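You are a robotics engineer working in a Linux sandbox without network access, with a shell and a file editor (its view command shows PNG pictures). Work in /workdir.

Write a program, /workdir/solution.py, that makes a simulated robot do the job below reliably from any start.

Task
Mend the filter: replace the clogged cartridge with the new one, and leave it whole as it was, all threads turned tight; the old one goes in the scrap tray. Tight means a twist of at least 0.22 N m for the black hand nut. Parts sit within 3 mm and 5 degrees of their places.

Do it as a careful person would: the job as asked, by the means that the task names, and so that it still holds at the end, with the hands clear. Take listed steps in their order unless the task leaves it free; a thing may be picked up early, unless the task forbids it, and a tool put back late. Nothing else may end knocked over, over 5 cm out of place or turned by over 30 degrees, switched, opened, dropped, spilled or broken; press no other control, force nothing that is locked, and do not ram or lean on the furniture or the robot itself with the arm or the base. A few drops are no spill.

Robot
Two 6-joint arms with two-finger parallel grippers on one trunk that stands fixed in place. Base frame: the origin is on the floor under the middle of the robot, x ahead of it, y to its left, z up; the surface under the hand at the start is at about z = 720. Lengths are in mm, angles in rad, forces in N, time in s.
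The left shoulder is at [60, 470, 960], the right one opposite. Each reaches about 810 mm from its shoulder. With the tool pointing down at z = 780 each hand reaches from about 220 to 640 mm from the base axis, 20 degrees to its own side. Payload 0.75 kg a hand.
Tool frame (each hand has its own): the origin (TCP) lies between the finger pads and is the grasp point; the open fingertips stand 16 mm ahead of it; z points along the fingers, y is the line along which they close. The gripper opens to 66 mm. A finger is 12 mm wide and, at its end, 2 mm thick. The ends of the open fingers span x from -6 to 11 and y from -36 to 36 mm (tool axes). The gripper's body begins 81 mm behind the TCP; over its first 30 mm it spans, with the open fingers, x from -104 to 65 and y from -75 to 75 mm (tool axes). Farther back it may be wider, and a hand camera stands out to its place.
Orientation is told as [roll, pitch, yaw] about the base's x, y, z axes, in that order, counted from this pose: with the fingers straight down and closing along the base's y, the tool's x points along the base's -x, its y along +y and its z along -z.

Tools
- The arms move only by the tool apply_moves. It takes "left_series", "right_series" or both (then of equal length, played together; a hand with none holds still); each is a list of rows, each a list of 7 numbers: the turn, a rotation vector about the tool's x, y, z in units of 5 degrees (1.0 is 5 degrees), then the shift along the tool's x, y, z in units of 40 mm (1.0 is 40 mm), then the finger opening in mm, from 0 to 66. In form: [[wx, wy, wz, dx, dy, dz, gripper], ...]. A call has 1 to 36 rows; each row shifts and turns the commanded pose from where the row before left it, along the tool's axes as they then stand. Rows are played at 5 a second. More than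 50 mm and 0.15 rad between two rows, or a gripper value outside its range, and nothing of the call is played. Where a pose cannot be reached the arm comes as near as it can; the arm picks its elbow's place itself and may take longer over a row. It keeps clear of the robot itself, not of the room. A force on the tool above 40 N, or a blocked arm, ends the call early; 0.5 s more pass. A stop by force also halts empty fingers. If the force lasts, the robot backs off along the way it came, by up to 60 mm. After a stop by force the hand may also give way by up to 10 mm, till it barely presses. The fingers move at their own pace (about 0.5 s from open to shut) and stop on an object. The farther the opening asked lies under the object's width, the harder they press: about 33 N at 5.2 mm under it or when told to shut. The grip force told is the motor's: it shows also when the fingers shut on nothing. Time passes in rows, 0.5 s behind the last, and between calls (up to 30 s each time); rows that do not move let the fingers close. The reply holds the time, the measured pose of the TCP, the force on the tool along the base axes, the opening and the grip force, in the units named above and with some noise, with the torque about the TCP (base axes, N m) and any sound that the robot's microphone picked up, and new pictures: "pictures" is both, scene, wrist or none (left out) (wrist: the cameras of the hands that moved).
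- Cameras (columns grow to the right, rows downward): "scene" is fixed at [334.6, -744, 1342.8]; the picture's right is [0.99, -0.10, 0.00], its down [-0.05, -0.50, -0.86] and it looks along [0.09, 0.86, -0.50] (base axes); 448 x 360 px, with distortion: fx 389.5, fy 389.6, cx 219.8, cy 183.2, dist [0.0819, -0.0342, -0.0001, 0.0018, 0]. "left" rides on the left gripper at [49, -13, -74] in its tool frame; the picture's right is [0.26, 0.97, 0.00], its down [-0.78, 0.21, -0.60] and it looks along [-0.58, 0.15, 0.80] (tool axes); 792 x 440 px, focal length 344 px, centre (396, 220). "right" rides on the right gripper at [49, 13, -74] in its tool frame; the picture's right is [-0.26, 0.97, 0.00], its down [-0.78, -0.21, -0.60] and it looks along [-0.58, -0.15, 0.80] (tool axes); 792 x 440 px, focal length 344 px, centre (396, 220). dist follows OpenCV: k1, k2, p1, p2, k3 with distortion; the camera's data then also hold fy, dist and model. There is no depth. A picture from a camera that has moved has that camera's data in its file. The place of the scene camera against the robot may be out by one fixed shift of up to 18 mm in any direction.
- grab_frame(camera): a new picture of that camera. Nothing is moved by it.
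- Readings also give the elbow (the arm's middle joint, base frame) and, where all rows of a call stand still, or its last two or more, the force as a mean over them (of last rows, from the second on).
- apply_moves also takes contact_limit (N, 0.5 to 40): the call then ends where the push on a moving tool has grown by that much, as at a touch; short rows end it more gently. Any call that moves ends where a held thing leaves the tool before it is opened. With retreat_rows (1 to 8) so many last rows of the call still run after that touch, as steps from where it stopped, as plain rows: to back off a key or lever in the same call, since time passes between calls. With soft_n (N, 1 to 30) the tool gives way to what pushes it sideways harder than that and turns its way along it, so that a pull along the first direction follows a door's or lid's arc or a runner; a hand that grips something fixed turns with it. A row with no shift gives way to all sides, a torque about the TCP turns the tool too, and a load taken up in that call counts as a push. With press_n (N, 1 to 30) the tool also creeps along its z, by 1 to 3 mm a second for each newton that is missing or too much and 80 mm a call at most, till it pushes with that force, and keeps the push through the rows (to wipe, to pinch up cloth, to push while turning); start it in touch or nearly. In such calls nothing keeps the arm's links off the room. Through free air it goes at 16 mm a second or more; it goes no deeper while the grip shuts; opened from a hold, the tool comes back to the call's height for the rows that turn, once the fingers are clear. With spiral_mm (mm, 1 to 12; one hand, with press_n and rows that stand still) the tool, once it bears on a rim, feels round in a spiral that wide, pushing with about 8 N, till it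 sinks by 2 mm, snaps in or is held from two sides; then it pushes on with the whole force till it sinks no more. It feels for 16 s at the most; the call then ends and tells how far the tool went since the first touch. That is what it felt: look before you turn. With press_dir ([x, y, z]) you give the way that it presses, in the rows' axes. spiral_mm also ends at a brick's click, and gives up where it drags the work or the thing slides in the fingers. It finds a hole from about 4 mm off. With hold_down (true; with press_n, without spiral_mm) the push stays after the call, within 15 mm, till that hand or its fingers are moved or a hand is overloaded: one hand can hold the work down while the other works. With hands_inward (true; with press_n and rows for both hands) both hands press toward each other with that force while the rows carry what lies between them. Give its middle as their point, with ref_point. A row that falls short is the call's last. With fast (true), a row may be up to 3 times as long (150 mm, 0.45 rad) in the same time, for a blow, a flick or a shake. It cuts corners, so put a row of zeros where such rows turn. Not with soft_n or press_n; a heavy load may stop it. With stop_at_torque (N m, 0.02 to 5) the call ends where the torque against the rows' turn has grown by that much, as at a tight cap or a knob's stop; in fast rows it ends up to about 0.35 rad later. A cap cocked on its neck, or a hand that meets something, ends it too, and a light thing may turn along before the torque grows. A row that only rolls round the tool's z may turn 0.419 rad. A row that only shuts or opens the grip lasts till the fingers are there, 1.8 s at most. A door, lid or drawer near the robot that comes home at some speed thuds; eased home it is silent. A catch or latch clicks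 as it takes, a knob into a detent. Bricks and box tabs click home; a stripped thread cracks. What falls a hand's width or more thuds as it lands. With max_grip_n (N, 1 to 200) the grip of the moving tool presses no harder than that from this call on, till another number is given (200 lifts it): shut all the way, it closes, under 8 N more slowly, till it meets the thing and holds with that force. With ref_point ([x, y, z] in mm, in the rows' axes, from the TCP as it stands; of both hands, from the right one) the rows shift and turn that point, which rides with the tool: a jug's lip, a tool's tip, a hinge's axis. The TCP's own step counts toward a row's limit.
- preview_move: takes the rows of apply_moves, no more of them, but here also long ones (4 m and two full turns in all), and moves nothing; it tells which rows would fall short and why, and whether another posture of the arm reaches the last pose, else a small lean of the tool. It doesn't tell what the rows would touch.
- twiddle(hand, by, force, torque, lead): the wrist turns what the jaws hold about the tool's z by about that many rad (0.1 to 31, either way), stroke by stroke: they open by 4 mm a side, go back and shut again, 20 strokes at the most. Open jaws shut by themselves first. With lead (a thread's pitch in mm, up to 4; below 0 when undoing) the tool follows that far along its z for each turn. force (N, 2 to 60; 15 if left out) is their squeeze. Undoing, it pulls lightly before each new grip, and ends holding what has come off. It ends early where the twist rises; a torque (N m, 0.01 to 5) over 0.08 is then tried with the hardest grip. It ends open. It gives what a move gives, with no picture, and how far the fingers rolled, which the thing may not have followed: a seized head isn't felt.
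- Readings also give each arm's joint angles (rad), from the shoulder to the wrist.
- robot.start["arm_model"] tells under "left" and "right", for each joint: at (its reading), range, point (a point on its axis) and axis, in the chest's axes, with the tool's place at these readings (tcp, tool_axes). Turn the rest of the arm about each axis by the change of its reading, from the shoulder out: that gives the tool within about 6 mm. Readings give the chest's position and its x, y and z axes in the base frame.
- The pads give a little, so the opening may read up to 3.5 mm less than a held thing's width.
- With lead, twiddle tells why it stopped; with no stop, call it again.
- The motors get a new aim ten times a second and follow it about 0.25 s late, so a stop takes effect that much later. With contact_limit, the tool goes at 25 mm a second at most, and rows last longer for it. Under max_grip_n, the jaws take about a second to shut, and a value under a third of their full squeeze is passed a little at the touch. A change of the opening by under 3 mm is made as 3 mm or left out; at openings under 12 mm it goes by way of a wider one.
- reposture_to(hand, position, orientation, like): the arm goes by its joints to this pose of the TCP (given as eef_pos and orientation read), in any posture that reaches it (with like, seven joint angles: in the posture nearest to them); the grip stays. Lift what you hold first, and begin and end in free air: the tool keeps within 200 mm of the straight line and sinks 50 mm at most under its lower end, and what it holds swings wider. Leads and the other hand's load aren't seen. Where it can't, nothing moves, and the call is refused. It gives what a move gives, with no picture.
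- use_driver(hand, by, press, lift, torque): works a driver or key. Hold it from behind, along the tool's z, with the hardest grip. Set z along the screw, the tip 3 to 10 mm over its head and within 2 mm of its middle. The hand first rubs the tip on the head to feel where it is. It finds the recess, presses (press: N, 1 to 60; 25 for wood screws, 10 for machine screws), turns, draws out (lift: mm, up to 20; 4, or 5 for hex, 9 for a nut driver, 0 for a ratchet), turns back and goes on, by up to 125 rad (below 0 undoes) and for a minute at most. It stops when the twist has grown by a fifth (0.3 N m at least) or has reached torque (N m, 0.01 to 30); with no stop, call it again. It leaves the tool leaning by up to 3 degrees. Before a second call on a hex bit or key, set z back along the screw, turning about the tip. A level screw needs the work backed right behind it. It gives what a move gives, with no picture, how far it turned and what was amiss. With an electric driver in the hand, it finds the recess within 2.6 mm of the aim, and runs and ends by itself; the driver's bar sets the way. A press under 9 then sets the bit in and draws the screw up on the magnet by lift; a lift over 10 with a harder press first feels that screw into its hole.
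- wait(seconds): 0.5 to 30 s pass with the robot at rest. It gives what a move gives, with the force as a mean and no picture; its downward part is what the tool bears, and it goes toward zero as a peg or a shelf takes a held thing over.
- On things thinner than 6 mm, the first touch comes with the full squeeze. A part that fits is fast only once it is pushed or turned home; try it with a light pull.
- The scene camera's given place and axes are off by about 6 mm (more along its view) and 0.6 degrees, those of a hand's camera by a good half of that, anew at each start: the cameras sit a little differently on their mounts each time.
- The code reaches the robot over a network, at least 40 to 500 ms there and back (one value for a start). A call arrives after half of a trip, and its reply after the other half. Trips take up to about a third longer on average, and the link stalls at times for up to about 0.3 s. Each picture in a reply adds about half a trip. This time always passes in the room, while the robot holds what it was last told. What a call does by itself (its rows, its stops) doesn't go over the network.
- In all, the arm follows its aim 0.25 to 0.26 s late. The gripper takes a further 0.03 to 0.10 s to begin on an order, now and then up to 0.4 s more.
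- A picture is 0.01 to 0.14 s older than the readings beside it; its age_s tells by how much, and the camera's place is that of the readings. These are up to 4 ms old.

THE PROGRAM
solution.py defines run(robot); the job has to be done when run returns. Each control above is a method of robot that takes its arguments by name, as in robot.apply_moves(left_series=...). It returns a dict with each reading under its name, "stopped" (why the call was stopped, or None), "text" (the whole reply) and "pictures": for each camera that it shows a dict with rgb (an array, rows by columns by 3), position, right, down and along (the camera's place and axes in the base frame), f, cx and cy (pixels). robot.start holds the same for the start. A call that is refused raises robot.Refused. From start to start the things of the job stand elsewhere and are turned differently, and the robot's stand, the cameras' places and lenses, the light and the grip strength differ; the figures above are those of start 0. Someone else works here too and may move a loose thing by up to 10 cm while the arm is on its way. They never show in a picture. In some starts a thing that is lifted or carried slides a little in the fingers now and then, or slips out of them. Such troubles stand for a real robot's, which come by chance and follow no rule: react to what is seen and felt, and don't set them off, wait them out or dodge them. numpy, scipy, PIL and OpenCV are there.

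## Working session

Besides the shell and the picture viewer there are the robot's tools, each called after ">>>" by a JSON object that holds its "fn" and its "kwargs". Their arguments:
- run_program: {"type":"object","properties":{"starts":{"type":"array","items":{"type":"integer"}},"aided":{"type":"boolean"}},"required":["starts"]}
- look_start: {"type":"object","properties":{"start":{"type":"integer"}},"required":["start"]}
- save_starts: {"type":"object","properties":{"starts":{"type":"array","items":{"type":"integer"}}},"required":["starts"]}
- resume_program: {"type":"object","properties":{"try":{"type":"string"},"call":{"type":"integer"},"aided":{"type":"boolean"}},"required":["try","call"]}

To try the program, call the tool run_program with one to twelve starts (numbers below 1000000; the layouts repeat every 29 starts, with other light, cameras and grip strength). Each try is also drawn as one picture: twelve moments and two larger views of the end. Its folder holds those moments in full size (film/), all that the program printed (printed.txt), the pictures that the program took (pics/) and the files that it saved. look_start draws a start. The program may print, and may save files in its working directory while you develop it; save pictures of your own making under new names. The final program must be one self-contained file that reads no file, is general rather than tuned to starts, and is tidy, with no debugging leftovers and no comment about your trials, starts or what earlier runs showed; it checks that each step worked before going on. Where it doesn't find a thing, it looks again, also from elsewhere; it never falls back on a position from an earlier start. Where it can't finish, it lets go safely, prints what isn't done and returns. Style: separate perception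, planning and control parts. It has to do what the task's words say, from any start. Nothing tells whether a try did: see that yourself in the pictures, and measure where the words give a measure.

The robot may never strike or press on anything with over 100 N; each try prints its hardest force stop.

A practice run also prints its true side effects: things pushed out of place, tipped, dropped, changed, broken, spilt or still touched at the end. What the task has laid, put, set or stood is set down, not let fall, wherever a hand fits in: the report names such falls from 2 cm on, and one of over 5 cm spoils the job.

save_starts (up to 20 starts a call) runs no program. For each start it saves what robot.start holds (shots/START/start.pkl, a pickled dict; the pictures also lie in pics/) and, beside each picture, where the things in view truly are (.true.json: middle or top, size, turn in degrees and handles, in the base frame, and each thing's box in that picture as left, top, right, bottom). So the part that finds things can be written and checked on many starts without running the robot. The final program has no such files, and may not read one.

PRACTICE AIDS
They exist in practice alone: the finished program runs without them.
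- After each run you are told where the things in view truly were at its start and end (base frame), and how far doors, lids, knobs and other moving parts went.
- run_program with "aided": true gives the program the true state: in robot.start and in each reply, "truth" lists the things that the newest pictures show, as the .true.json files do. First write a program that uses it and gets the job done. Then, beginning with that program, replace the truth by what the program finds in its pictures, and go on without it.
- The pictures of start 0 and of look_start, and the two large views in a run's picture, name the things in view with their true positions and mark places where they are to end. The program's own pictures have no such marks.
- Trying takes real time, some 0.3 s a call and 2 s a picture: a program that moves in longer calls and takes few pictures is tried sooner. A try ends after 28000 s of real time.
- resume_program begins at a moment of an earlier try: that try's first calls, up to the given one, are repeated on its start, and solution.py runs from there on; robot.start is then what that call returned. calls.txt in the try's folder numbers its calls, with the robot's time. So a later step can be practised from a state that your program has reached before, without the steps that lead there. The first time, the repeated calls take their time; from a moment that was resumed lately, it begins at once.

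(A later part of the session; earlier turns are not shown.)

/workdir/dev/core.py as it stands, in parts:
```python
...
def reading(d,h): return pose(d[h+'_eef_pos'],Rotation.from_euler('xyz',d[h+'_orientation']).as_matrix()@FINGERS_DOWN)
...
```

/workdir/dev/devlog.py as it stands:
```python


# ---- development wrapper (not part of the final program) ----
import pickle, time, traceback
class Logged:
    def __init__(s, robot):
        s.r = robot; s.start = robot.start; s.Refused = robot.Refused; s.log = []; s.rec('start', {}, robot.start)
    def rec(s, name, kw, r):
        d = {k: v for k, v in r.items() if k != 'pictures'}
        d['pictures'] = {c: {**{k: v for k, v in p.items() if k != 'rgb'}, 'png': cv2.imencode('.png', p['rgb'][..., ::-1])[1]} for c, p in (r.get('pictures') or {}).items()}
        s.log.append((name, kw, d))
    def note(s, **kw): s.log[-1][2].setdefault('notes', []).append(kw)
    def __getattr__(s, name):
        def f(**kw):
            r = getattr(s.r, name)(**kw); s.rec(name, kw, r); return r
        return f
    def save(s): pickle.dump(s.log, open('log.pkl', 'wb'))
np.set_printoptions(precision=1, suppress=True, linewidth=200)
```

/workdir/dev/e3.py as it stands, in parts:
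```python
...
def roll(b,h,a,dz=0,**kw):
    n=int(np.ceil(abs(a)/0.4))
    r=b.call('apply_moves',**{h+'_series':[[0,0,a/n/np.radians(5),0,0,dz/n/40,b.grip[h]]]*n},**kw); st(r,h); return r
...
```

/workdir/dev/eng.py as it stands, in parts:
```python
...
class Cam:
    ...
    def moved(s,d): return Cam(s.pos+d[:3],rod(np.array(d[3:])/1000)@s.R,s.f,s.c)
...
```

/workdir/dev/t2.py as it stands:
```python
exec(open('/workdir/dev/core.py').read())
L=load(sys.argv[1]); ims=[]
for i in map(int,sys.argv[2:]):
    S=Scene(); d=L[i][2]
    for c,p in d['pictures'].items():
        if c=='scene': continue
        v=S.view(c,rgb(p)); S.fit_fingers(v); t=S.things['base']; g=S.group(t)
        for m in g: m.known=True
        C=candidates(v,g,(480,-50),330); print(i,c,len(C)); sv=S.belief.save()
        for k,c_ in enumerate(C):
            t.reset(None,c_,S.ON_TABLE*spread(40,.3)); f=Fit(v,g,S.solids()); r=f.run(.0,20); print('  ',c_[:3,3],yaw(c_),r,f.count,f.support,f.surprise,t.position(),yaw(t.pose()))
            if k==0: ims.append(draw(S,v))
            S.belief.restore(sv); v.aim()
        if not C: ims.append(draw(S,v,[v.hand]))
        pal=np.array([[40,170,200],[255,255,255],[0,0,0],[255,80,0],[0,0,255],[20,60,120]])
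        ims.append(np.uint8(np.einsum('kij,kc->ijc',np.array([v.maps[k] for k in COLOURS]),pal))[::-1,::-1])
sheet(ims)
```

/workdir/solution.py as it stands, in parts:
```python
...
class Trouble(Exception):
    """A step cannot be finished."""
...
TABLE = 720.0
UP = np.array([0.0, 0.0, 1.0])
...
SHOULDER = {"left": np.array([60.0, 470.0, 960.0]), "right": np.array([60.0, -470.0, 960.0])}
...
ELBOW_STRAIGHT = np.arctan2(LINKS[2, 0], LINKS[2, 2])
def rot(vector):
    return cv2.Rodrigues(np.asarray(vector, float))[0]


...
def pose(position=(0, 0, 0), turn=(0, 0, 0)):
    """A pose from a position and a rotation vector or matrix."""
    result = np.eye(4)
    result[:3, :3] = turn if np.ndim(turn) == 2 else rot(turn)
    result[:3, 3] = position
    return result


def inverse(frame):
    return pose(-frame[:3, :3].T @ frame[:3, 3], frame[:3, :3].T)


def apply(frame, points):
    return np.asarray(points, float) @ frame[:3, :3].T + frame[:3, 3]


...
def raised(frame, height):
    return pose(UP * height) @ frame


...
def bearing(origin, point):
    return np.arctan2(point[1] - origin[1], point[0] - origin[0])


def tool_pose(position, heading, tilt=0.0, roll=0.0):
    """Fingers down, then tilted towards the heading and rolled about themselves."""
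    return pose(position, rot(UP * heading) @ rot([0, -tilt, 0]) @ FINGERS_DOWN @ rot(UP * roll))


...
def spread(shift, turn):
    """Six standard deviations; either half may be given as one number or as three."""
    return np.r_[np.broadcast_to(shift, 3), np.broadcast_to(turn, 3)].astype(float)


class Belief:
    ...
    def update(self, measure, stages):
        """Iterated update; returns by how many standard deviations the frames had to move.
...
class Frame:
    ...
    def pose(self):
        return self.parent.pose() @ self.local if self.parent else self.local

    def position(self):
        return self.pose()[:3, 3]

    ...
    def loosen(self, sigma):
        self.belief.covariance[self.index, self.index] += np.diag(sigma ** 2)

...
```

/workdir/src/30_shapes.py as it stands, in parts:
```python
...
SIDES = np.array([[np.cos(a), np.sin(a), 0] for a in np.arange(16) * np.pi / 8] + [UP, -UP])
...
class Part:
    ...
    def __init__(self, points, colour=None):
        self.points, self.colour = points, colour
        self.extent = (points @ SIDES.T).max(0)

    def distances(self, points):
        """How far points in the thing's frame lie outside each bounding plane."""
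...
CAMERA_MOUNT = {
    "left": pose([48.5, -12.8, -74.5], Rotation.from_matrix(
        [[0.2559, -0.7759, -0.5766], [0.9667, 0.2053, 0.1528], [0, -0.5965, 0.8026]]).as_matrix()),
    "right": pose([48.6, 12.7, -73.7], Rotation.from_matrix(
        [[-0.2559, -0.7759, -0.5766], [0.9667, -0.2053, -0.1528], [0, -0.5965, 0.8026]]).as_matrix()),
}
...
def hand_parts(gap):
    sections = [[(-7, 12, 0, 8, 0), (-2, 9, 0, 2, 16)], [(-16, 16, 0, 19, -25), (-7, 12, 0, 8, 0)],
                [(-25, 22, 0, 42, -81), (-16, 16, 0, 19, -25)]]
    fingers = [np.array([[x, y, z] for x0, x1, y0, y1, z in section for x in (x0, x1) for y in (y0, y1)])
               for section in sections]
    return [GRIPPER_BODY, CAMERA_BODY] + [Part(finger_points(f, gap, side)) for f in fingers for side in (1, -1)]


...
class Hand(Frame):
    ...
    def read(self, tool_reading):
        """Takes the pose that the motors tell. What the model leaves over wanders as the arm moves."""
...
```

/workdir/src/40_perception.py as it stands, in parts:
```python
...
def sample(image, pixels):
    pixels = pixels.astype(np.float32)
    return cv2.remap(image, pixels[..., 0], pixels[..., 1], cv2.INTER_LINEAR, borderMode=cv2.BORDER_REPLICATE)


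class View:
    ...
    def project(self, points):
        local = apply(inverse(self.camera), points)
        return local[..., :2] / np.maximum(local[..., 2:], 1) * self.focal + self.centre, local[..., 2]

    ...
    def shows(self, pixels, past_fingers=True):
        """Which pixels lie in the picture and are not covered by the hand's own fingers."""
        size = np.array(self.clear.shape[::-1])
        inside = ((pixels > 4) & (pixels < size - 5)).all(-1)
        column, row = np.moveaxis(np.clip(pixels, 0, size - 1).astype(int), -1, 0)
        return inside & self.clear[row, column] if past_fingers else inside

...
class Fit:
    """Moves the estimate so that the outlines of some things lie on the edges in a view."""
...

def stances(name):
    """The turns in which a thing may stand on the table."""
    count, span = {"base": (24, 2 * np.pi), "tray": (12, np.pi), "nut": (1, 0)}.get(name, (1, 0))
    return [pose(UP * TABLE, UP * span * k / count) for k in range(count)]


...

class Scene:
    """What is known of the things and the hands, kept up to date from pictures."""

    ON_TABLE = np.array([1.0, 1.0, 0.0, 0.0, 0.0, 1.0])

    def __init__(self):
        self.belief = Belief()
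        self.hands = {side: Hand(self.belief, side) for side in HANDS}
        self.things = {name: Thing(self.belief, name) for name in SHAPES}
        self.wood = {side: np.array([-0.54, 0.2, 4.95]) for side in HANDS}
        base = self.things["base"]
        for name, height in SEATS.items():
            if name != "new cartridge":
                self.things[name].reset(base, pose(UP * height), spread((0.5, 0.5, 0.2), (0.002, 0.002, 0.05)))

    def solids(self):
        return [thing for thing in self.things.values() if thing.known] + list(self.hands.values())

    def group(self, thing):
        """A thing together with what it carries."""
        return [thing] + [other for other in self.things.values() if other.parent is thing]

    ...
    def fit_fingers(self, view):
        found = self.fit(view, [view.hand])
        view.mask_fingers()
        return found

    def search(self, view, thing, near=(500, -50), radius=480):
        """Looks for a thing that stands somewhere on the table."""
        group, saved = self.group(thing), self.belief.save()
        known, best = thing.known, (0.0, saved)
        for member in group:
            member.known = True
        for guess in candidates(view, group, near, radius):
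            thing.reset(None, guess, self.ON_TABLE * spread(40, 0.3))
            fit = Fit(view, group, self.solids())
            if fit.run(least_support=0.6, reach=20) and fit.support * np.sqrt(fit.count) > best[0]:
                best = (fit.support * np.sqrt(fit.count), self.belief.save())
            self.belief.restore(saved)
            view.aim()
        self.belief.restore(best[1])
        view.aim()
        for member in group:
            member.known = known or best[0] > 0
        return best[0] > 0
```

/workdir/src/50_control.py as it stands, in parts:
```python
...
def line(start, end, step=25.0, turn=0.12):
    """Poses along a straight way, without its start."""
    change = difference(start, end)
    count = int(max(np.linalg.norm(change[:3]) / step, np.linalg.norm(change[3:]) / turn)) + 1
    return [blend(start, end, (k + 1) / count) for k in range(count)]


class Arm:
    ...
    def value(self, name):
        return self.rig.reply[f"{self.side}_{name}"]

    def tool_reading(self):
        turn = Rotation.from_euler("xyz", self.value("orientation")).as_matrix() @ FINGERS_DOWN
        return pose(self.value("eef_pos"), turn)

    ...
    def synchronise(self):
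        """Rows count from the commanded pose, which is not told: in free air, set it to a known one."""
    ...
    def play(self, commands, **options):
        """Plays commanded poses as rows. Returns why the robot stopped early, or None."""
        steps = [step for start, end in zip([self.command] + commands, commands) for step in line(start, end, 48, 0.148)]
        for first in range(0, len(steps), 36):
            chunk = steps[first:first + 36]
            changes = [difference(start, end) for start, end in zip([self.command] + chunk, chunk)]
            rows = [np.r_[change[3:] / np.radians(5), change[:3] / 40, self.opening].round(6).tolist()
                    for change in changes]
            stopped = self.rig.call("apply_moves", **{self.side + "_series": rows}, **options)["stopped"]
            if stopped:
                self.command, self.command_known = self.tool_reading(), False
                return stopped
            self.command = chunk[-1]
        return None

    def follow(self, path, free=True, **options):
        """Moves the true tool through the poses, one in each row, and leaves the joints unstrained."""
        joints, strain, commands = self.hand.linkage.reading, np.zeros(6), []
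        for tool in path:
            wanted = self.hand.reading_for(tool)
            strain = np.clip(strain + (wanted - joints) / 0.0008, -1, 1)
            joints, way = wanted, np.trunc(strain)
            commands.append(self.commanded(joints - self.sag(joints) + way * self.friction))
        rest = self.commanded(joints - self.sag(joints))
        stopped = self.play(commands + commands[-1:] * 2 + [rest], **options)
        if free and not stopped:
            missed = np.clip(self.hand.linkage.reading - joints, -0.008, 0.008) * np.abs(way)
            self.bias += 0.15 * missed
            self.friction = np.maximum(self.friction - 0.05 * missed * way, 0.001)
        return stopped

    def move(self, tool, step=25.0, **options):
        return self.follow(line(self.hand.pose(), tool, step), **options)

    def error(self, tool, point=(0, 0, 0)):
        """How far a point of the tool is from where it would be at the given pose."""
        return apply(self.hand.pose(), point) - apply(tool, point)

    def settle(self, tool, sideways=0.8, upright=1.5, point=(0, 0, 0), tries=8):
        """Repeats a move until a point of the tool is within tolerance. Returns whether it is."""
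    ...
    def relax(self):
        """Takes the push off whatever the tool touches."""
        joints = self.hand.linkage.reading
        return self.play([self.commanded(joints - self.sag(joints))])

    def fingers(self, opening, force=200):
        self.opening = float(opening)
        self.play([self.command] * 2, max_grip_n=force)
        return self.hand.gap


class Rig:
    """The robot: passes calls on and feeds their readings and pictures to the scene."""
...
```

View /workdir/dev/m.png

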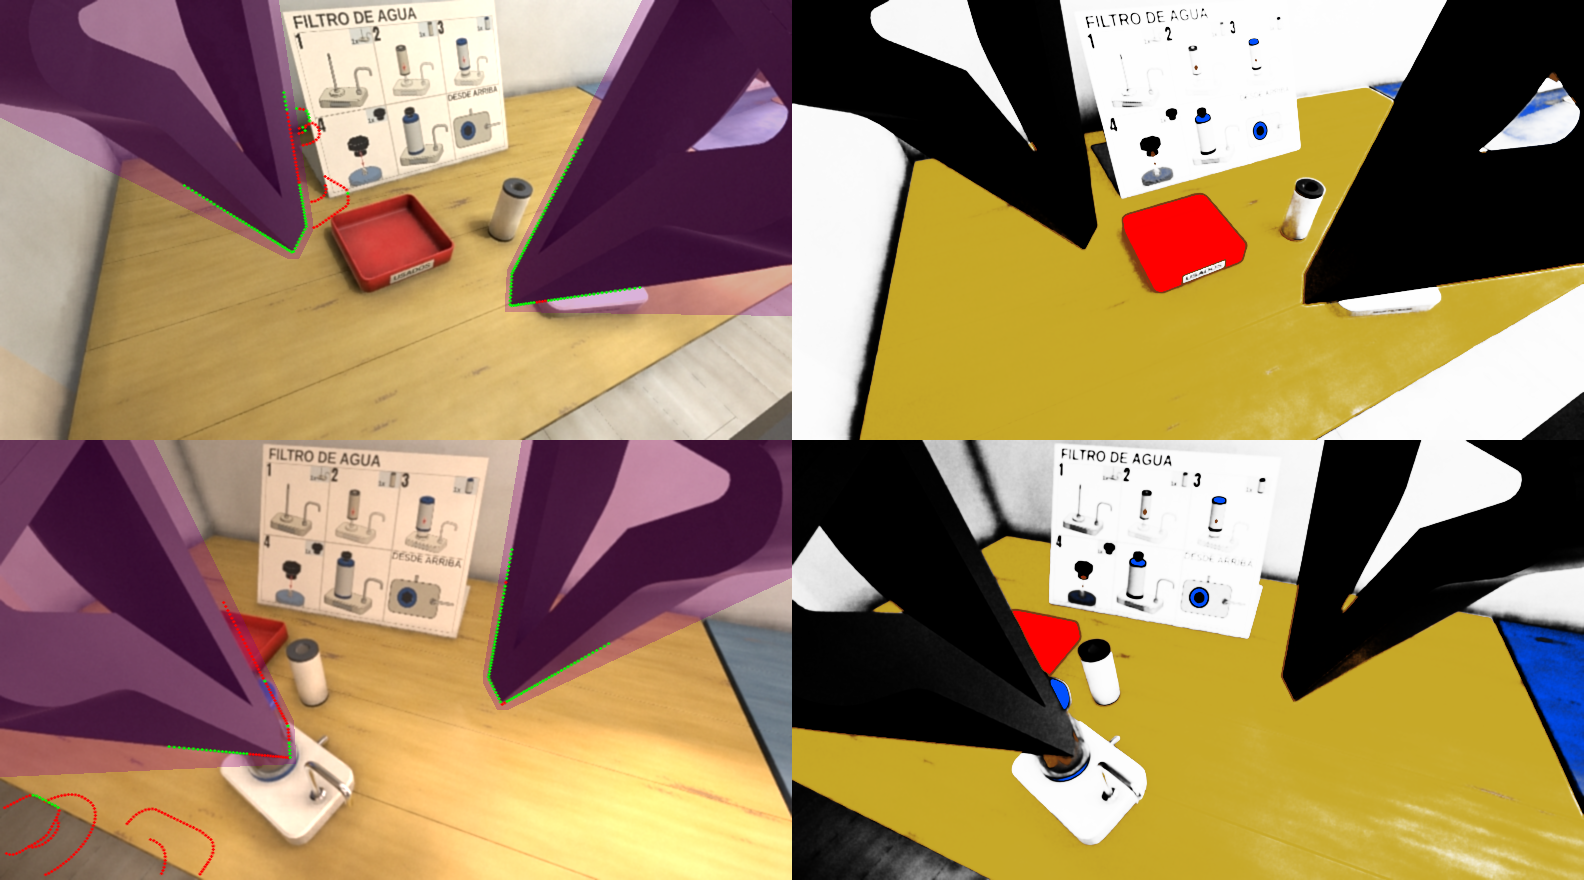

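```bash
cd /workdir; python3 - <<'E'
import re
p='/workdir/src/40_perception.py'; s=open(p).read()
a=s.index('def stances(name)'); b=s.index('class Scene:')
s=s[:a]+'''def stances(thing):
    """The turns in which a thing may stand on the table."""
    count, span = {"base": (24, 2 * np.pi), "tray": (10, np.pi), "nut": (3, np.pi / 3)}.get(thing.name, (1, 0))
    return [pose(UP * TABLE, UP * span * k / count) for k in range(count)]


def colour_patches(group):
    """Points, in the first thing's frame, at which a colour should show: in the parts, and round the foot."""
    root, patches = group[0], []
    for thing in group:
        for part in thing.parts:
            if part.colour:
                middle, picked = part.points.mean(0), part.points[np.arange(16) * 37 % len(part.points)]
                inner = middle + (picked - middle) * np.tile([[0.6], [0.85]], (8, 1))
                patches.append((apply(inverse(root.pose()) @ thing.pose(), inner), part.colour))
    foot = np.vstack([part.points for part in root.parts if part.colour])
    apron = (foot[(foot @ SIDES[:16].T).argmax(0)] + 12 * SIDES[:16]) * [1, 1, 0]
    return patches + [(apron, "wood")]


def candidates(view, group, near, radius, count=4):
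    """The poses on the table at which the picture best has the colours of a thing and what it carries."""
    steps = np.arange(-radius, radius + 1, 7.0)
    grid = np.stack(np.meshgrid(near[0] + steps, near[1] + steps, [0.0]), -1).reshape(-1, 3)
    grid = grid[(grid[:, 0] > 200) & view.shows(view.project(grid + UP * (TABLE + 20))[0])]
    patches, turns = colour_patches(group), stances(group[0])
    scores = np.zeros((len(turns), len(grid)))
    for score, turn in zip(scores, turns):
        alive = np.arange(len(grid))
        for points, colour in patches:
            if len(alive):
                pixels = view.project(grid[alive, None] + apply(turn, points))[0]
                seen = view.shows(pixels)
                match = (sample(view.maps[colour], pixels) * seen).sum(1) / np.maximum(seen.sum(1), 1)
                score[alive] += seen.mean(1) * np.log((0.1 + match) / 0.4)
                alive = alive[score[alive] > -1.0]
    result = []
    while len(result) < count and scores.size and scores.max() > 0.6:
        turn, place = np.unravel_index(scores.argmax(), scores.shape)
        result.append(pose(grid[place]) @ turns[turn])
        scores[:, np.linalg.norm(grid - grid[place], axis=1) < 25] = 0
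    return result


'''+s[b:]
s=s.replace('''        base = self.things["base"]
''','''        self.cells = np.stack(np.meshgrid(np.arange(180, 760, 10.0), np.arange(-560, 480, 10.0), [TABLE]), -1)[:, :, 0]
        self.bare = np.zeros(self.cells.shape[:2], bool)
        base = self.things["base"]
''')
s=s.replace("near=(500, -50), radius=480","near=(500, -50), radius=520")
s=s.replace("        return best[0] > 0\n","        return bool(best[0] > 0)\n")
s+='''
    def observe(self, view):
        """Checks every known thing against a view, and seeks nearby for those that have been moved."""
        results = {}
        for thing in self.things.values():
            if thing.known and not isinstance(thing.parent, Thing):
                fit = Fit(view, self.group(thing), self.solids())
                found = fit.run(least_support=0.4)
                if found is False and thing.parent is None and fit.support < 0.3:
                    found = self.search(view, thing, thing.position(), 130)
                results.update({member.name: found for member in self.group(thing)})
        if any(results.values()):
            pixels = view.project(self.cells)[0]
            self.bare |= view.shows(pixels) & (sample(view.maps["wood"], pixels) > 0.7)
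        return results
'''
open(p,'w').write(s)

p='/workdir/src/50_control.py'; s=open(p).read()
s=s.replace('''        joints, strain, commands = self.hand.linkage.reading, np.zeros(6), []
''','''        if not reachable(self.hand, *path, slack=0.08):
            raise Trouble(f"a pose is out of the {self.side} arm's reach")
        joints, strain, commands = self.hand.linkage.reading, np.zeros(6), []
''')
s=s.replace('''                self.command, self.command_known = self.tool_reading(), False
                return stopped''','''                self.command, self.command_known = self.tool_reading(), False
                if "force" in stopped or "blocked" in stopped:
                    raise Trouble(f"the {self.side} arm has met something: {stopped}")
                return stopped''')
open(p,'w').write(s)
E
cat > src/60_planning.py <<'E'


# ======================================================================================
# Planning: reach, clearance, viewpoints, grasps, free places and ways
# ======================================================================================

JOINT_RANGE = np.array([[-2.9, -1.0, ELBOW_STRAIGHT + 0.28, -2.9, 0.3, -2.93], [2.9, 1.1, 2.7, 2.9, 2.09, 2.93]])
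REST = {"left": tool_pose((270, 320, 1060), -0.62, 0.2), "right": tool_pose((270, -320, 1060), 0.62, 0.2)}


def reachable(hand, *tools, slack=0.0):
    return all((JOINT_RANGE[0] - slack < joints).all() and (joints < JOINT_RANGE[1] + slack).all()
               for joints in map(hand.reading_for, tools))


def heading_to(hand, point):
    return bearing(SHOULDER[hand.name], point)


def range_to(hand, point):
    return np.hypot(*(point[:2] - SHOULDER[hand.name][:2]))


def backed(tool, distance):
    return tool @ pose(UP * -distance)


def looking_at(hand, point, distance, tilt, swing=0.0):
    """A tool pose that shows a point in the open part of the picture, between the fingertips."""
    sight = CAMERA_MOUNT[hand.name][:3, :3] @ [0, -0.15, 1]
    tool = tool_pose((0, 0, 0), heading_to(hand, point) + swing, tilt)
    return pose(point - apply(tool, CAMERA_MOUNT[hand.name][:3, 3] + sight * distance)) @ tool


class Planner:
    def __init__(self, scene):
        self.scene = scene

    def clearance(self, hand, tools, ignore=(), gap=None):
        """The least distance of the hand and its load, at any of the poses, from all other things."""
        held = [thing for thing in self.scene.things.values() if thing.parent is hand]
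        own = [(pose(), part) for part in hand_parts(gap or hand.gap)]
        own += [(thing.local, part) for thing in held for part in thing.parts]
        own_points = np.vstack([apply(frame, part.skin) for frame, part in own])
        swept = np.vstack([apply(tool, own_points) for tool in tools])
        least = np.inf
        for other in self.scene.solids():
            if other is not hand and other not in held and other not in ignore:
                frame, parts = other.pose(), other.parts
                local = apply(inverse(frame), swept)
                points = apply(frame, np.vstack([part.skin for part in parts]))
                points = np.vstack([apply(inverse(tool), points) for tool in tools])
                distances = [part.distances(local).max(1).min() for part in parts]
                distances += [part.distances(apply(inverse(place), points)).max(1).min() for place, part in own]
                least = min(least, min(distances) - (25 if isinstance(other, Hand) else 0))
        return least

    def route(self, hand, goal, margin=25.0):
        """Poses from here to the goal: straight if that is clear, else over the top. None if there is no way."""
        start = hand.pose()
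        margin = min(margin, self.clearance(hand, [start, goal]) - 1)
        if margin < 2 or not reachable(hand, goal):
            return None
        top = max(start[2, 3], goal[2, 3])
        for height in [None, *np.arange(top, 1140, 35)]:
            corners = [start, goal]
            if height:
                corners[1:1] = [self.within_reach(hand, raised(end, height - end[2, 3])) for end in corners]
            path = [tool for a, b in zip(corners, corners[1:]) for tool in line(a, b)]
            if reachable(hand, *path, slack=0.05) and self.clearance(hand, path) >= margin:
                return path
        return None

    @staticmethod
    def within_reach(hand, tool):
        """The pose, drawn towards the shoulder as far as is needed."""
        inward = pose(rot(UP * heading_to(hand, tool[:3, 3])) @ [-12, 0, 0])
        for _ in range(20):
            if reachable(hand, tool):
                break
            tool = inward @ tool
        return tool

    def way_to_view(self, hand, point, distance, tilt, swing=0.0, margin=30.0):
        """A route to the viewpoint nearest to the wished one that can be had."""
        for farther in (0, 30, 60, 100, 150):
            for more in (0, 0.12, -0.12, 0.25, -0.25, 0.4):
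                tool = looking_at(hand, point, distance + farther, tilt + more, swing)
                if reachable(hand, tool) and tool[2, 3] > 860 and self.clearance(hand, [tool]) > margin:
                    path = self.route(hand, tool)
                    if path:
                        return path
        return None
E
python3 - <<'E'
p='/workdir/src/30_shapes.py'; s=open(p).read()
s=s.replace('''        self.extent = (points @ SIDES.T).max(0)
''','''        self.extent = (points @ SIDES.T).max(0)
        self.skin = points[::max(1, len(points) // 32)]
''')
open(p,'w').write(s)
E
cat > src/70_job.py <<'E'


# ======================================================================================
# The job
# ======================================================================================

SURVEY_POINTS = [(430, -40), (560, -200), (560, 170), (380, -240), (380, 170), (520, -400), (650, -30)]


class Job:
    def __init__(self, robot):
        self.rig = Rig(robot)
        self.scene, self.arms = self.rig.scene, self.rig.arms
        self.planner = Planner(self.scene)
        self.base, self.housing, self.nut, self.old, self.new, self.tray = self.scene.things.values()

    # ---- moving about and looking ----

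    def other(self, arm):
        return self.arms["left" if arm.side == "right" else "right"]

    def nearest(self, point):
        return sorted(self.arms.values(), key=lambda arm: range_to(arm.hand, point))

    def go(self, arm, path):
        if path is None:
            raise Trouble(f"the {arm.side} hand has no free way")
        if not arm.command_known:
            arm.synchronise()
        return arm.follow(path)

    def travel(self, arm, goal):
        return self.go(arm, self.planner.route(arm.hand, goal))

    def rest(self, arm):
        if np.linalg.norm(arm.error(REST[arm.side])) > 30:
            self.travel(arm, REST[arm.side])

    def look(self, arm, seek=()):
        """Takes a picture; tells for each thing whether it showed where it is now believed to be."""
        view = self.rig.view(arm)
        if arm.hand.gap > 62 and not any(thing.parent is arm.hand for thing in self.scene.things.values()):
            self.scene.fit_fingers(view)
        results = self.scene.observe(view)
        for thing in seek:
            if not thing.known:
                results[thing.name] = self.scene.search(view, thing)
        return results

    def look_at(self, arm, point, distance, tilt, swing=0.0, seek=()):
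        path = self.planner.way_to_view(arm.hand, np.array(point, float), distance, tilt, swing)
        if path is None:
            return {}
        self.go(arm, path)
        return self.look(arm, seek)

    def find(self, *things):
        """Looks over the table, with either hand and from several sides, until all the things are known."""
        for swing in (0.0, 0.5, -0.5):
            for x, y in SURVEY_POINTS:
                if all(thing.known for thing in things):
                    return
                point = np.array([x, y, TABLE + 40])
                arm = self.nearest(point)[0]
                self.rest(self.other(arm))
                self.look_at(arm, point, 450, 0.05, swing, things)
        missing = [thing.name for thing in things if not thing.known]
        if missing:
            raise Trouble("cannot find the " + " and the ".join(missing))

    def survey(self):
        """Finds the things, then shows each arm the filter from several sides to learn that arm's errors."""
        wanted = (self.base, self.tray, self.new)
        for arm in self.arms.values():
            arm.synchronise()
            self.look(arm, wanted)
        for arm in self.arms.values():
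            arm.move(REST[arm.side])
        self.find(*wanted)
        for arm in self.arms.values():
            self.rest(self.other(arm))
            for distance, tilt, swing in ((380, 0.35, 0), (300, 0.0, 0.6), (300, 0.0, -0.6), (290, -0.15, 0)):
                self.look_at(arm, self.base.position() + UP * 80, distance, tilt, swing)
        for arm in self.arms.values():
            self.rest(arm)
E
cat > dev/devfit.py <<'E'
_run0=Fit.run; FITS=[]
def _run(s,*a,**k):
    r=_run0(s,*a,**k)
    if r is not None: FITS.append('%s %s %d %.2f %.1f'%(s.things[0].name[:4],'ok' if r else 'NO',s.count,s.support,s.surprise))
    return r
Fit.run=_run
_look0=Job.look
def _look(s,arm,seek=()):
    FITS.clear(); r=_look0(s,arm,seek); rb=s.rig.robot; S=s.scene
    print('#%d'%(len(rb.log)-1),arm.side[0],' | '.join(FITS[:9]))
    rb.note(state=dict(cov=S.belief.covariance.astype(np.float32),frames=[(S.belief.frames.index(f.parent) if f.parent else None,f.local) for f in S.belief.frames],known=[t.known for t in S.things.values()],
        readings=[h.linkage.reading for h in S.hands.values()],gaps=[h.gap for h in S.hands.values()]))
    return r
Job.look=_look
def show(S,names):
    for n in names:
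        t=S.things[n]; print('   ',n,t.position(),'yaw %.1f'%np.degrees(np.arctan2(t.pose()[1,0],t.pose()[0,0])))
def truth(rig,names):
    d=rig.robot.log[-1][2]
    print('      T',*['%s %s y%s t%s |'%(t['name'][-8:],t.get('centre'),t['yaw'],t.get('tilt')) for t in d.get('truth',[]) if any(n in t['name'] for n in names)])
def state(arm,tag=''):
    print('#%d'%(len(arm.rig.robot.log)-1),tag,'t',arm.rig.reply['clock'],arm.hand.position(),'F',arm.value('ft_force'),'Tz',arm.value('wrist_torque')[2],'gap',arm.hand.gap,'q5 %.3f'%arm.hand.linkage.reading[5],(arm.rig.reply['stopped'] or '')[:90])
E
cat > dev/x1.py <<'E'
def explore(J):
    rig=J.rig; S=J.scene; J.survey(); show(S,['base','tray','new cartridge']); base=J.base; nut=J.nut
    a,o=J.nearest(base.position())
    def G(h,roll=0): p=base.position()+UP*(166+h); return tool_pose(p,heading_to(a.hand,p),0,roll)
    J.travel(a,G(60)); J.look(a); J.look_at(o,base.position()+UP*130,350,.42); a.move(G(30)); a.settle(G(30)); J.look(a)
    for r in (-2,2): a.move(G(30,r)); J.look(a)
    a.move(G(30,2.6)); a.settle(G(20,2.6)); a.move(G(10,2.6)); print(a.settle(G(0,2.6),.5)); state(a); J.look(a); J.look(o); truth(rig,['nut','base'])
    for r in np.arange(0,1.1,.21):
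        a.settle(G(0,2.6-r),.7); a.fingers(0,15); state(a,'roll %.2f'%r); a.fingers(50)
    base.loosen(spread((1,1,0),(0,0,.03))); J.look(a); truth(rig,['nut','base'])
    h=0
    for k in range(10):
        a.settle(G(h,2.6),.6); a.fingers(0); state(a,'shut'); T=a.hand.pose()
        if a.hand.gap<28 or a.hand.gap>40: raise Trouble('gap')
        if k==0:
            for r in np.arange(1,14)*.03: a.follow([T@pose(turn=-UP*r)],free=False); state(a,'   r %.2f'%r)
        a.follow([raised(T@pose(turn=-UP*r),r*.2) for r in np.linspace(.4 if k==0 else .13,5.2,39)],free=False); state(a,'turned')
        base.loosen(spread((1,1,0),(0,0,.03))); nut.loosen(spread((0,0,1),(0,0,.5))); J.look(o); truth(rig,['nut','base'])
        T=a.hand.pose(); a.follow([raised(T,3)],free=False); state(a,'pull'); rig.view(o); truth(rig,['nut','base'])
        a.follow([T],free=False); a.relax(); a.fingers(50); h+=1.0
        a.move(G(h,2.6))
        if not J.look(a)['base']: print('base not confirmed')
        show(S,['base','nut'])
def run(robot):
    robot=Logged(robot)
    try: explore(Job(robot))
    except Exception: traceback.print_exc()
    finally: robot.save()
E
cat > dev/mk.sh <<'E'
#!/bin/bash
cd /workdir; cat src/*.py dev/devlog.py dev/devfit.py "$@" > solution.py; python3 -c "import solution" && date
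E
chmod +x dev/mk.sh; dev/mk.sh dev/x1.py; python3 dev/t2.py 012 6
```

```text
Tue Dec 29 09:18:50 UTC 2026
6 right 2
   [367. -65. 720.] -30.00000000000003 True 103 0.21359223300970873 0.9530226912064608 [369.2 -71.8 720. ] -18.16293079155652
   [381. -86. 720.] 150.0 True 91 0.21978021978021978 1.6129342122548407 [405.7 -58.5 720. ] 161.5621664370342
```

>>> {"fn": "run_program", "kwargs": {"starts": [25], "aided": true}}

```text
start 25: the program ran to its end; ended at 69 s after 32 calls; force stops 0; side effects: none; picture: runs/013_start25/film.png
truly, at the start (base frame, mm): water filter base middle [388.0, -113.0, 797.0], turned -107.0 degrees; new cartridge middle [519.0, -47.0, 770.0], turned -173.0 degrees; clear filter housing middle [392.0, -69.0, 805.0], turned -107.0 degrees; black hand nut middle [392.0, -69.0, 877.0], turned -107.0 degrees; clogged cartridge middle [392.0, -69.0, 804.0], turned -107.0 degrees; filter scrap top [560.0, 140.0, 724.0], turned -87.0 degrees; scrap tray middle [560.0, 140.0, 737.0], turned -87.0 degrees
truly, at the end (base frame, mm): water filter base middle [388.0, -113.0, 797.0], turned -107.0 degrees; new cartridge middle [519.0, -47.0, 770.0], turned -173.0 degrees; clear filter housing middle [392.0, -69.0, 805.0], turned -107.0 degrees; black hand nut middle [392.0, -69.0, 877.0], turned -107.0 degrees; clogged cartridge middle [392.0, -69.0, 804.0], turned -107.0 degrees; filter scrap top [560.0, 140.0, 724.0], turned -87.0 degrees; scrap tray middle [560.0, 140.0, 737.0], turned -87.0 degrees; leaflet middle [812.0, -7.0, 853.0], turned -86.0 degrees
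#2 l left ok 176 0.98 2.2 | base NO 174 0.57 1.4 | base NO 127 0.13 1.2 | base NO 96 0.18 0.9 | tray ok 113 0.67 2.4 | tray NO 117 0.13 0.5 | tray ok 117 0.80 1.0 | tray NO 107 0.13 0.8 | new  NO 64 0.33 0.5
#4 r righ ok 178 0.61 1.5 | tray NO 25 0.36 1.0 | base ok 207 0.72 0.9 | base NO 154 0.14 0.8 | base NO 152 0.13 1.1 | new  NO 60 0.08 0.2 | new  ok 35 0.94 0.3 | new  NO 60 0.13 1.1 | new  NO 60 0.07 0.8
#8 l left ok 176 0.94 0.4 | base ok 178 0.51 2.7 | new  ok 43 0.65 1.5 | tray ok 159 0.76 2.5
#10 l left ok 176 0.85 0.4 | base ok 244 0.57 4.7 | new  ok 57 0.79 0.4 | tray ok 70 0.69 2.1
#12 l left ok 176 0.94 0.3 | base ok 229 0.72 3.9 | new  ok 73 0.60 1.9 | tray ok 68 0.84 1.4
#14 l left ok 176 0.89 0.3 | base ok 245 0.46 1.6 | new  ok 36 0.81 0.6 | tray ok 133 0.71 1.7
#17 r righ ok 178 0.92 0.6 | base ok 167 0.92 0.8 | new  ok 53 0.85 1.5 | tray ok 59 0.81 1.7
#19 r righ ok 178 0.65 0.2 | base ok 246 0.87 1.7 | new  ok 36 0.75 1.5 | tray ok 84 0.80 1.1
#21 r righ ok 178 0.81 0.3 | base ok 231 0.78 2.4 | new  ok 55 0.87 0.4 | tray ok 56 0.95 2.0
#23 r righ ok 178 0.94 0.2 | base ok 243 0.83 0.7 | new  ok 73 0.90 0.4 | tray ok 112 0.81 1.2
    base [394.1 -72.4 720. ] yaw -106.6
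    tray [562.6 141.7 720. ] yaw 92.8
    new cartridge [520.6 -48.2 720. ] yaw -0.4
#26 r righ ok 178 0.97 0.3 | base ok 278 0.75 1.9 | new  ok 87 0.77 0.7 | tray ok 126 0.78 1.4
#28 l left ok 176 0.94 0.2 | base ok 187 0.57 2.1 | new  ok 62 0.69 0.9 | tray ok 158 0.75 1.6
#30 r righ ok 178 0.95 0.2 | base ok 307 0.73 1.8 | new  ok 77 0.75 0.4 | tray ok 133 0.80 0.8
#32 r righ ok 178 0.88 0.3 | base ok 300 0.78 3.5 | tray ok 56 0.46 1.2
Traceback (most recent call last):
  File "solution.py", line 1044, in run
    try: explore(Job(robot))
         ~~~~~~~^^^^^^^^^^^^
  File "solution.py", line 1024, in explore
    for r in (-2,2): a.move(G(30,r)); J.look(a)
                     ~~~~~~^^^^^^^^^
  File "solution.py", line 754, in move
    return self.follow(line(self.hand.pose(), tool, step), **options)
           ~~~~~~~~~~~^^^^^^^^^^^^^^^^^^^^^^^^^^^^^^^^^^^^^^^^^^^^^^^
  File "solution.py", line 738, in follow
    raise Trouble(f"a pose is out of the {self.side} arm's reach")
<run_path>.Trouble: a pose is out of the right arm's reach
```

```bash
cd /workdir; python3 - <<'E'
p='dev/x1.py'; s=open(p).read()
s=s.replace("""    for r in (-2,2): a.move(G(30,r)); J.look(a)
    a.move(G(30,2.6));""","""    def roll(h,r0,r1): a.follow([G(h,r) for r in np.linspace(r0,r1,int(abs(r1-r0)/.13)+2)[1:]])
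    for r0,r in ((0,-2),(-2,2)): roll(30,r0,r); J.look(a)
    a.move(G(30,2.6));""")
s=s.replace("        a.move(G(h,2.6))\n","        roll(h,-2.6,2.6)\n")
open(p,'w').write(s)
E
dev/mk.sh dev/x1.py
```

```text
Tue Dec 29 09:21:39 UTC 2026
```

>>> {"fn": "run_program", "kwargs": {"starts": [25], "aided": true}}

```text
start 25: the program ran to its end; ended at 529 s after 246 calls; force stops 0; side effects: none; picture: runs/014_start25/film.png
truly, at the start (base frame, mm): water filter base middle [388.0, -113.0, 797.0], turned -107.0 degrees; new cartridge middle [519.0, -47.0, 770.0], turned -173.0 degrees; clear filter housing middle [392.0, -69.0, 805.0], turned -107.0 degrees; black hand nut middle [392.0, -69.0, 877.0], turned -107.0 degrees; clogged cartridge middle [392.0, -69.0, 804.0], turned -107.0 degrees; filter scrap top [560.0, 140.0, 724.0], turned -87.0 degrees; scrap tray middle [560.0, 140.0, 737.0], turned -87.0 degrees
truly, at the end (base frame, mm): water filter base middle [385.0, -112.0, 797.0], turned -100.0 degrees; new cartridge middle [519.0, -47.0, 770.0], turned -173.0 degrees; clear filter housing middle [383.0, -68.0, 805.0], turned -100.0 degrees; black hand nut middle [384.0, -69.0, 884.0], turned -14.0 degrees; clogged cartridge middle [384.0, -69.0, 804.0], turned -100.0 degrees; filter scrap top [560.0, 140.0, 724.0], turned -87.0 degrees; scrap tray middle [560.0, 140.0, 737.0], turned -87.0 degrees; leaflet middle [812.0, -7.0, 853.0], turned -86.0 degrees
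73.9 892.2] F [-1.2, -0.3, 0.1] Tz -0.01 gap 35.5 q5 -2.590 
#188 l left ok 176 0.94 0.1 | base ok 156 0.62 1.0 | new  ok 64 0.78 0.5 | tray ok 155 0.77 0.4
      T ter base [385.0, -114.0, 797.0] y-103.0 t0 | hand nut [386.0, -70.0, 884.0] y175.0 t0 |
#189 pull t 398.5 [390.3 -74.1 892.2] F [9.7, 10.9, 1.3] Tz 0.07 gap 35.5 q5 -2.583 
      T ter base [386.0, -114.0, 797.0] y-103.0 t0 | hand nut [387.0, -70.0, 884.0] y175.0 t0 |
#196 r base ok 307 0.57 1.0
    base [390.4 -74.5 720. ] yaw -103.1
    nut [390.6 -74.3 869.8] yaw -125.6
#203 shut t 426.4 [390.7 -75.1 892.1] F [8.3, 10.4, 0.3] Tz 0.07 gap 35.7 q5 2.594 
#205 turned t 436.3 [389.  -74.3 894.3] F [-7.7, -8.8, -2.2] Tz 0.03 gap 35.7 q5 -2.604 
#206 l left ok 176 0.94 0.1 | base ok 159 0.58 0.7 | new  ok 64 0.80 0.5 | tray ok 155 0.76 0.4
      T ter base [385.0, -113.0, 797.0] y-103.0 t0 | hand nut [386.0, -72.0, 886.0] y112.0 t0 |
#207 pull t 438.7 [389.6 -75.5 894.3] F [10.1, 11.0, 0.9] Tz 0.0 gap 35.7 q5 -2.602 
      T ter base [385.0, -113.0, 797.0] y-103.0 t0 | hand nut [386.0, -70.0, 886.0] y113.0 t1 |
#214 r base ok 304 0.56 1.9
    base [389.3 -74.3 720. ] yaw -102.9
    nut [389.4 -74.1 869.4] yaw -128.9
#219 shut t 463.1 [389.9 -75.  894.4] F [-10.1, -10.9, 0.6] Tz -0.01 gap 35.7 q5 2.603 
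#221 turned t 473.1 [390.2 -75.1 896.6] F [4.1, 4.0, 0.4] Tz -0.02 gap 35.7 q5 -2.598 
#222 l left ok 176 0.94 0.1 | base ok 163 0.55 1.7 | new  ok 63 0.78 0.4 | tray ok 155 0.76 0.5
      T ter base [384.0, -113.0, 797.0] y-102.0 t0 | hand nut [387.0, -71.0, 887.0] y50.0 t0 |
#223 pull t 475.5 [390.5 -74.9 898.7] F [7.9, 8.9, 2.4] Tz -0.05 gap 35.7 q5 -2.590 
      T ter base [384.0, -113.0, 797.0] y-102.0 t0 | hand nut [387.0, -71.0, 888.0] y50.0 t0 |
#230 r base ok 307 0.59 1.7
    base [388.4 -73.1 720. ] yaw -101.5
    nut [388.5 -72.9 869.6] yaw -132.7
#235 shut t 500.4 [388.8 -73.2 894. ] F [-3.6, -5.0, -0.1] Tz -0.04 gap 35.7 q5 2.604 
#237 turned t 510.4 [388.4 -71.9 895.4] F [7.2, 9.1, 1.6] Tz 0.03 gap 35.7 q5 -2.592 
#238 l left ok 176 0.94 0.1 | base ok 160 0.59 1.0 | new  ok 63 0.79 0.4 | tray ok 155 0.76 0.5
      T ter base [385.0, -112.0, 797.0] y-100.0 t0 | hand nut [384.0, -69.0, 886.0] y-13.0 t1 |
#239 pull t 512.8 [389.5 -71.4 898.5] F [8.1, 9.0, 1.4] Tz -0.01 gap 35.7 q5 -2.583 
      T ter base [385.0, -112.0, 797.0] y-100.0 t0 | hand nut [385.0, -68.0, 888.0] y-14.0 t1 |
#246 r base ok 310 0.54 1.4
    base [387.8 -72.7 720. ] yaw -100.3
    nut [387.9 -72.4 869.8] yaw -134.8
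```

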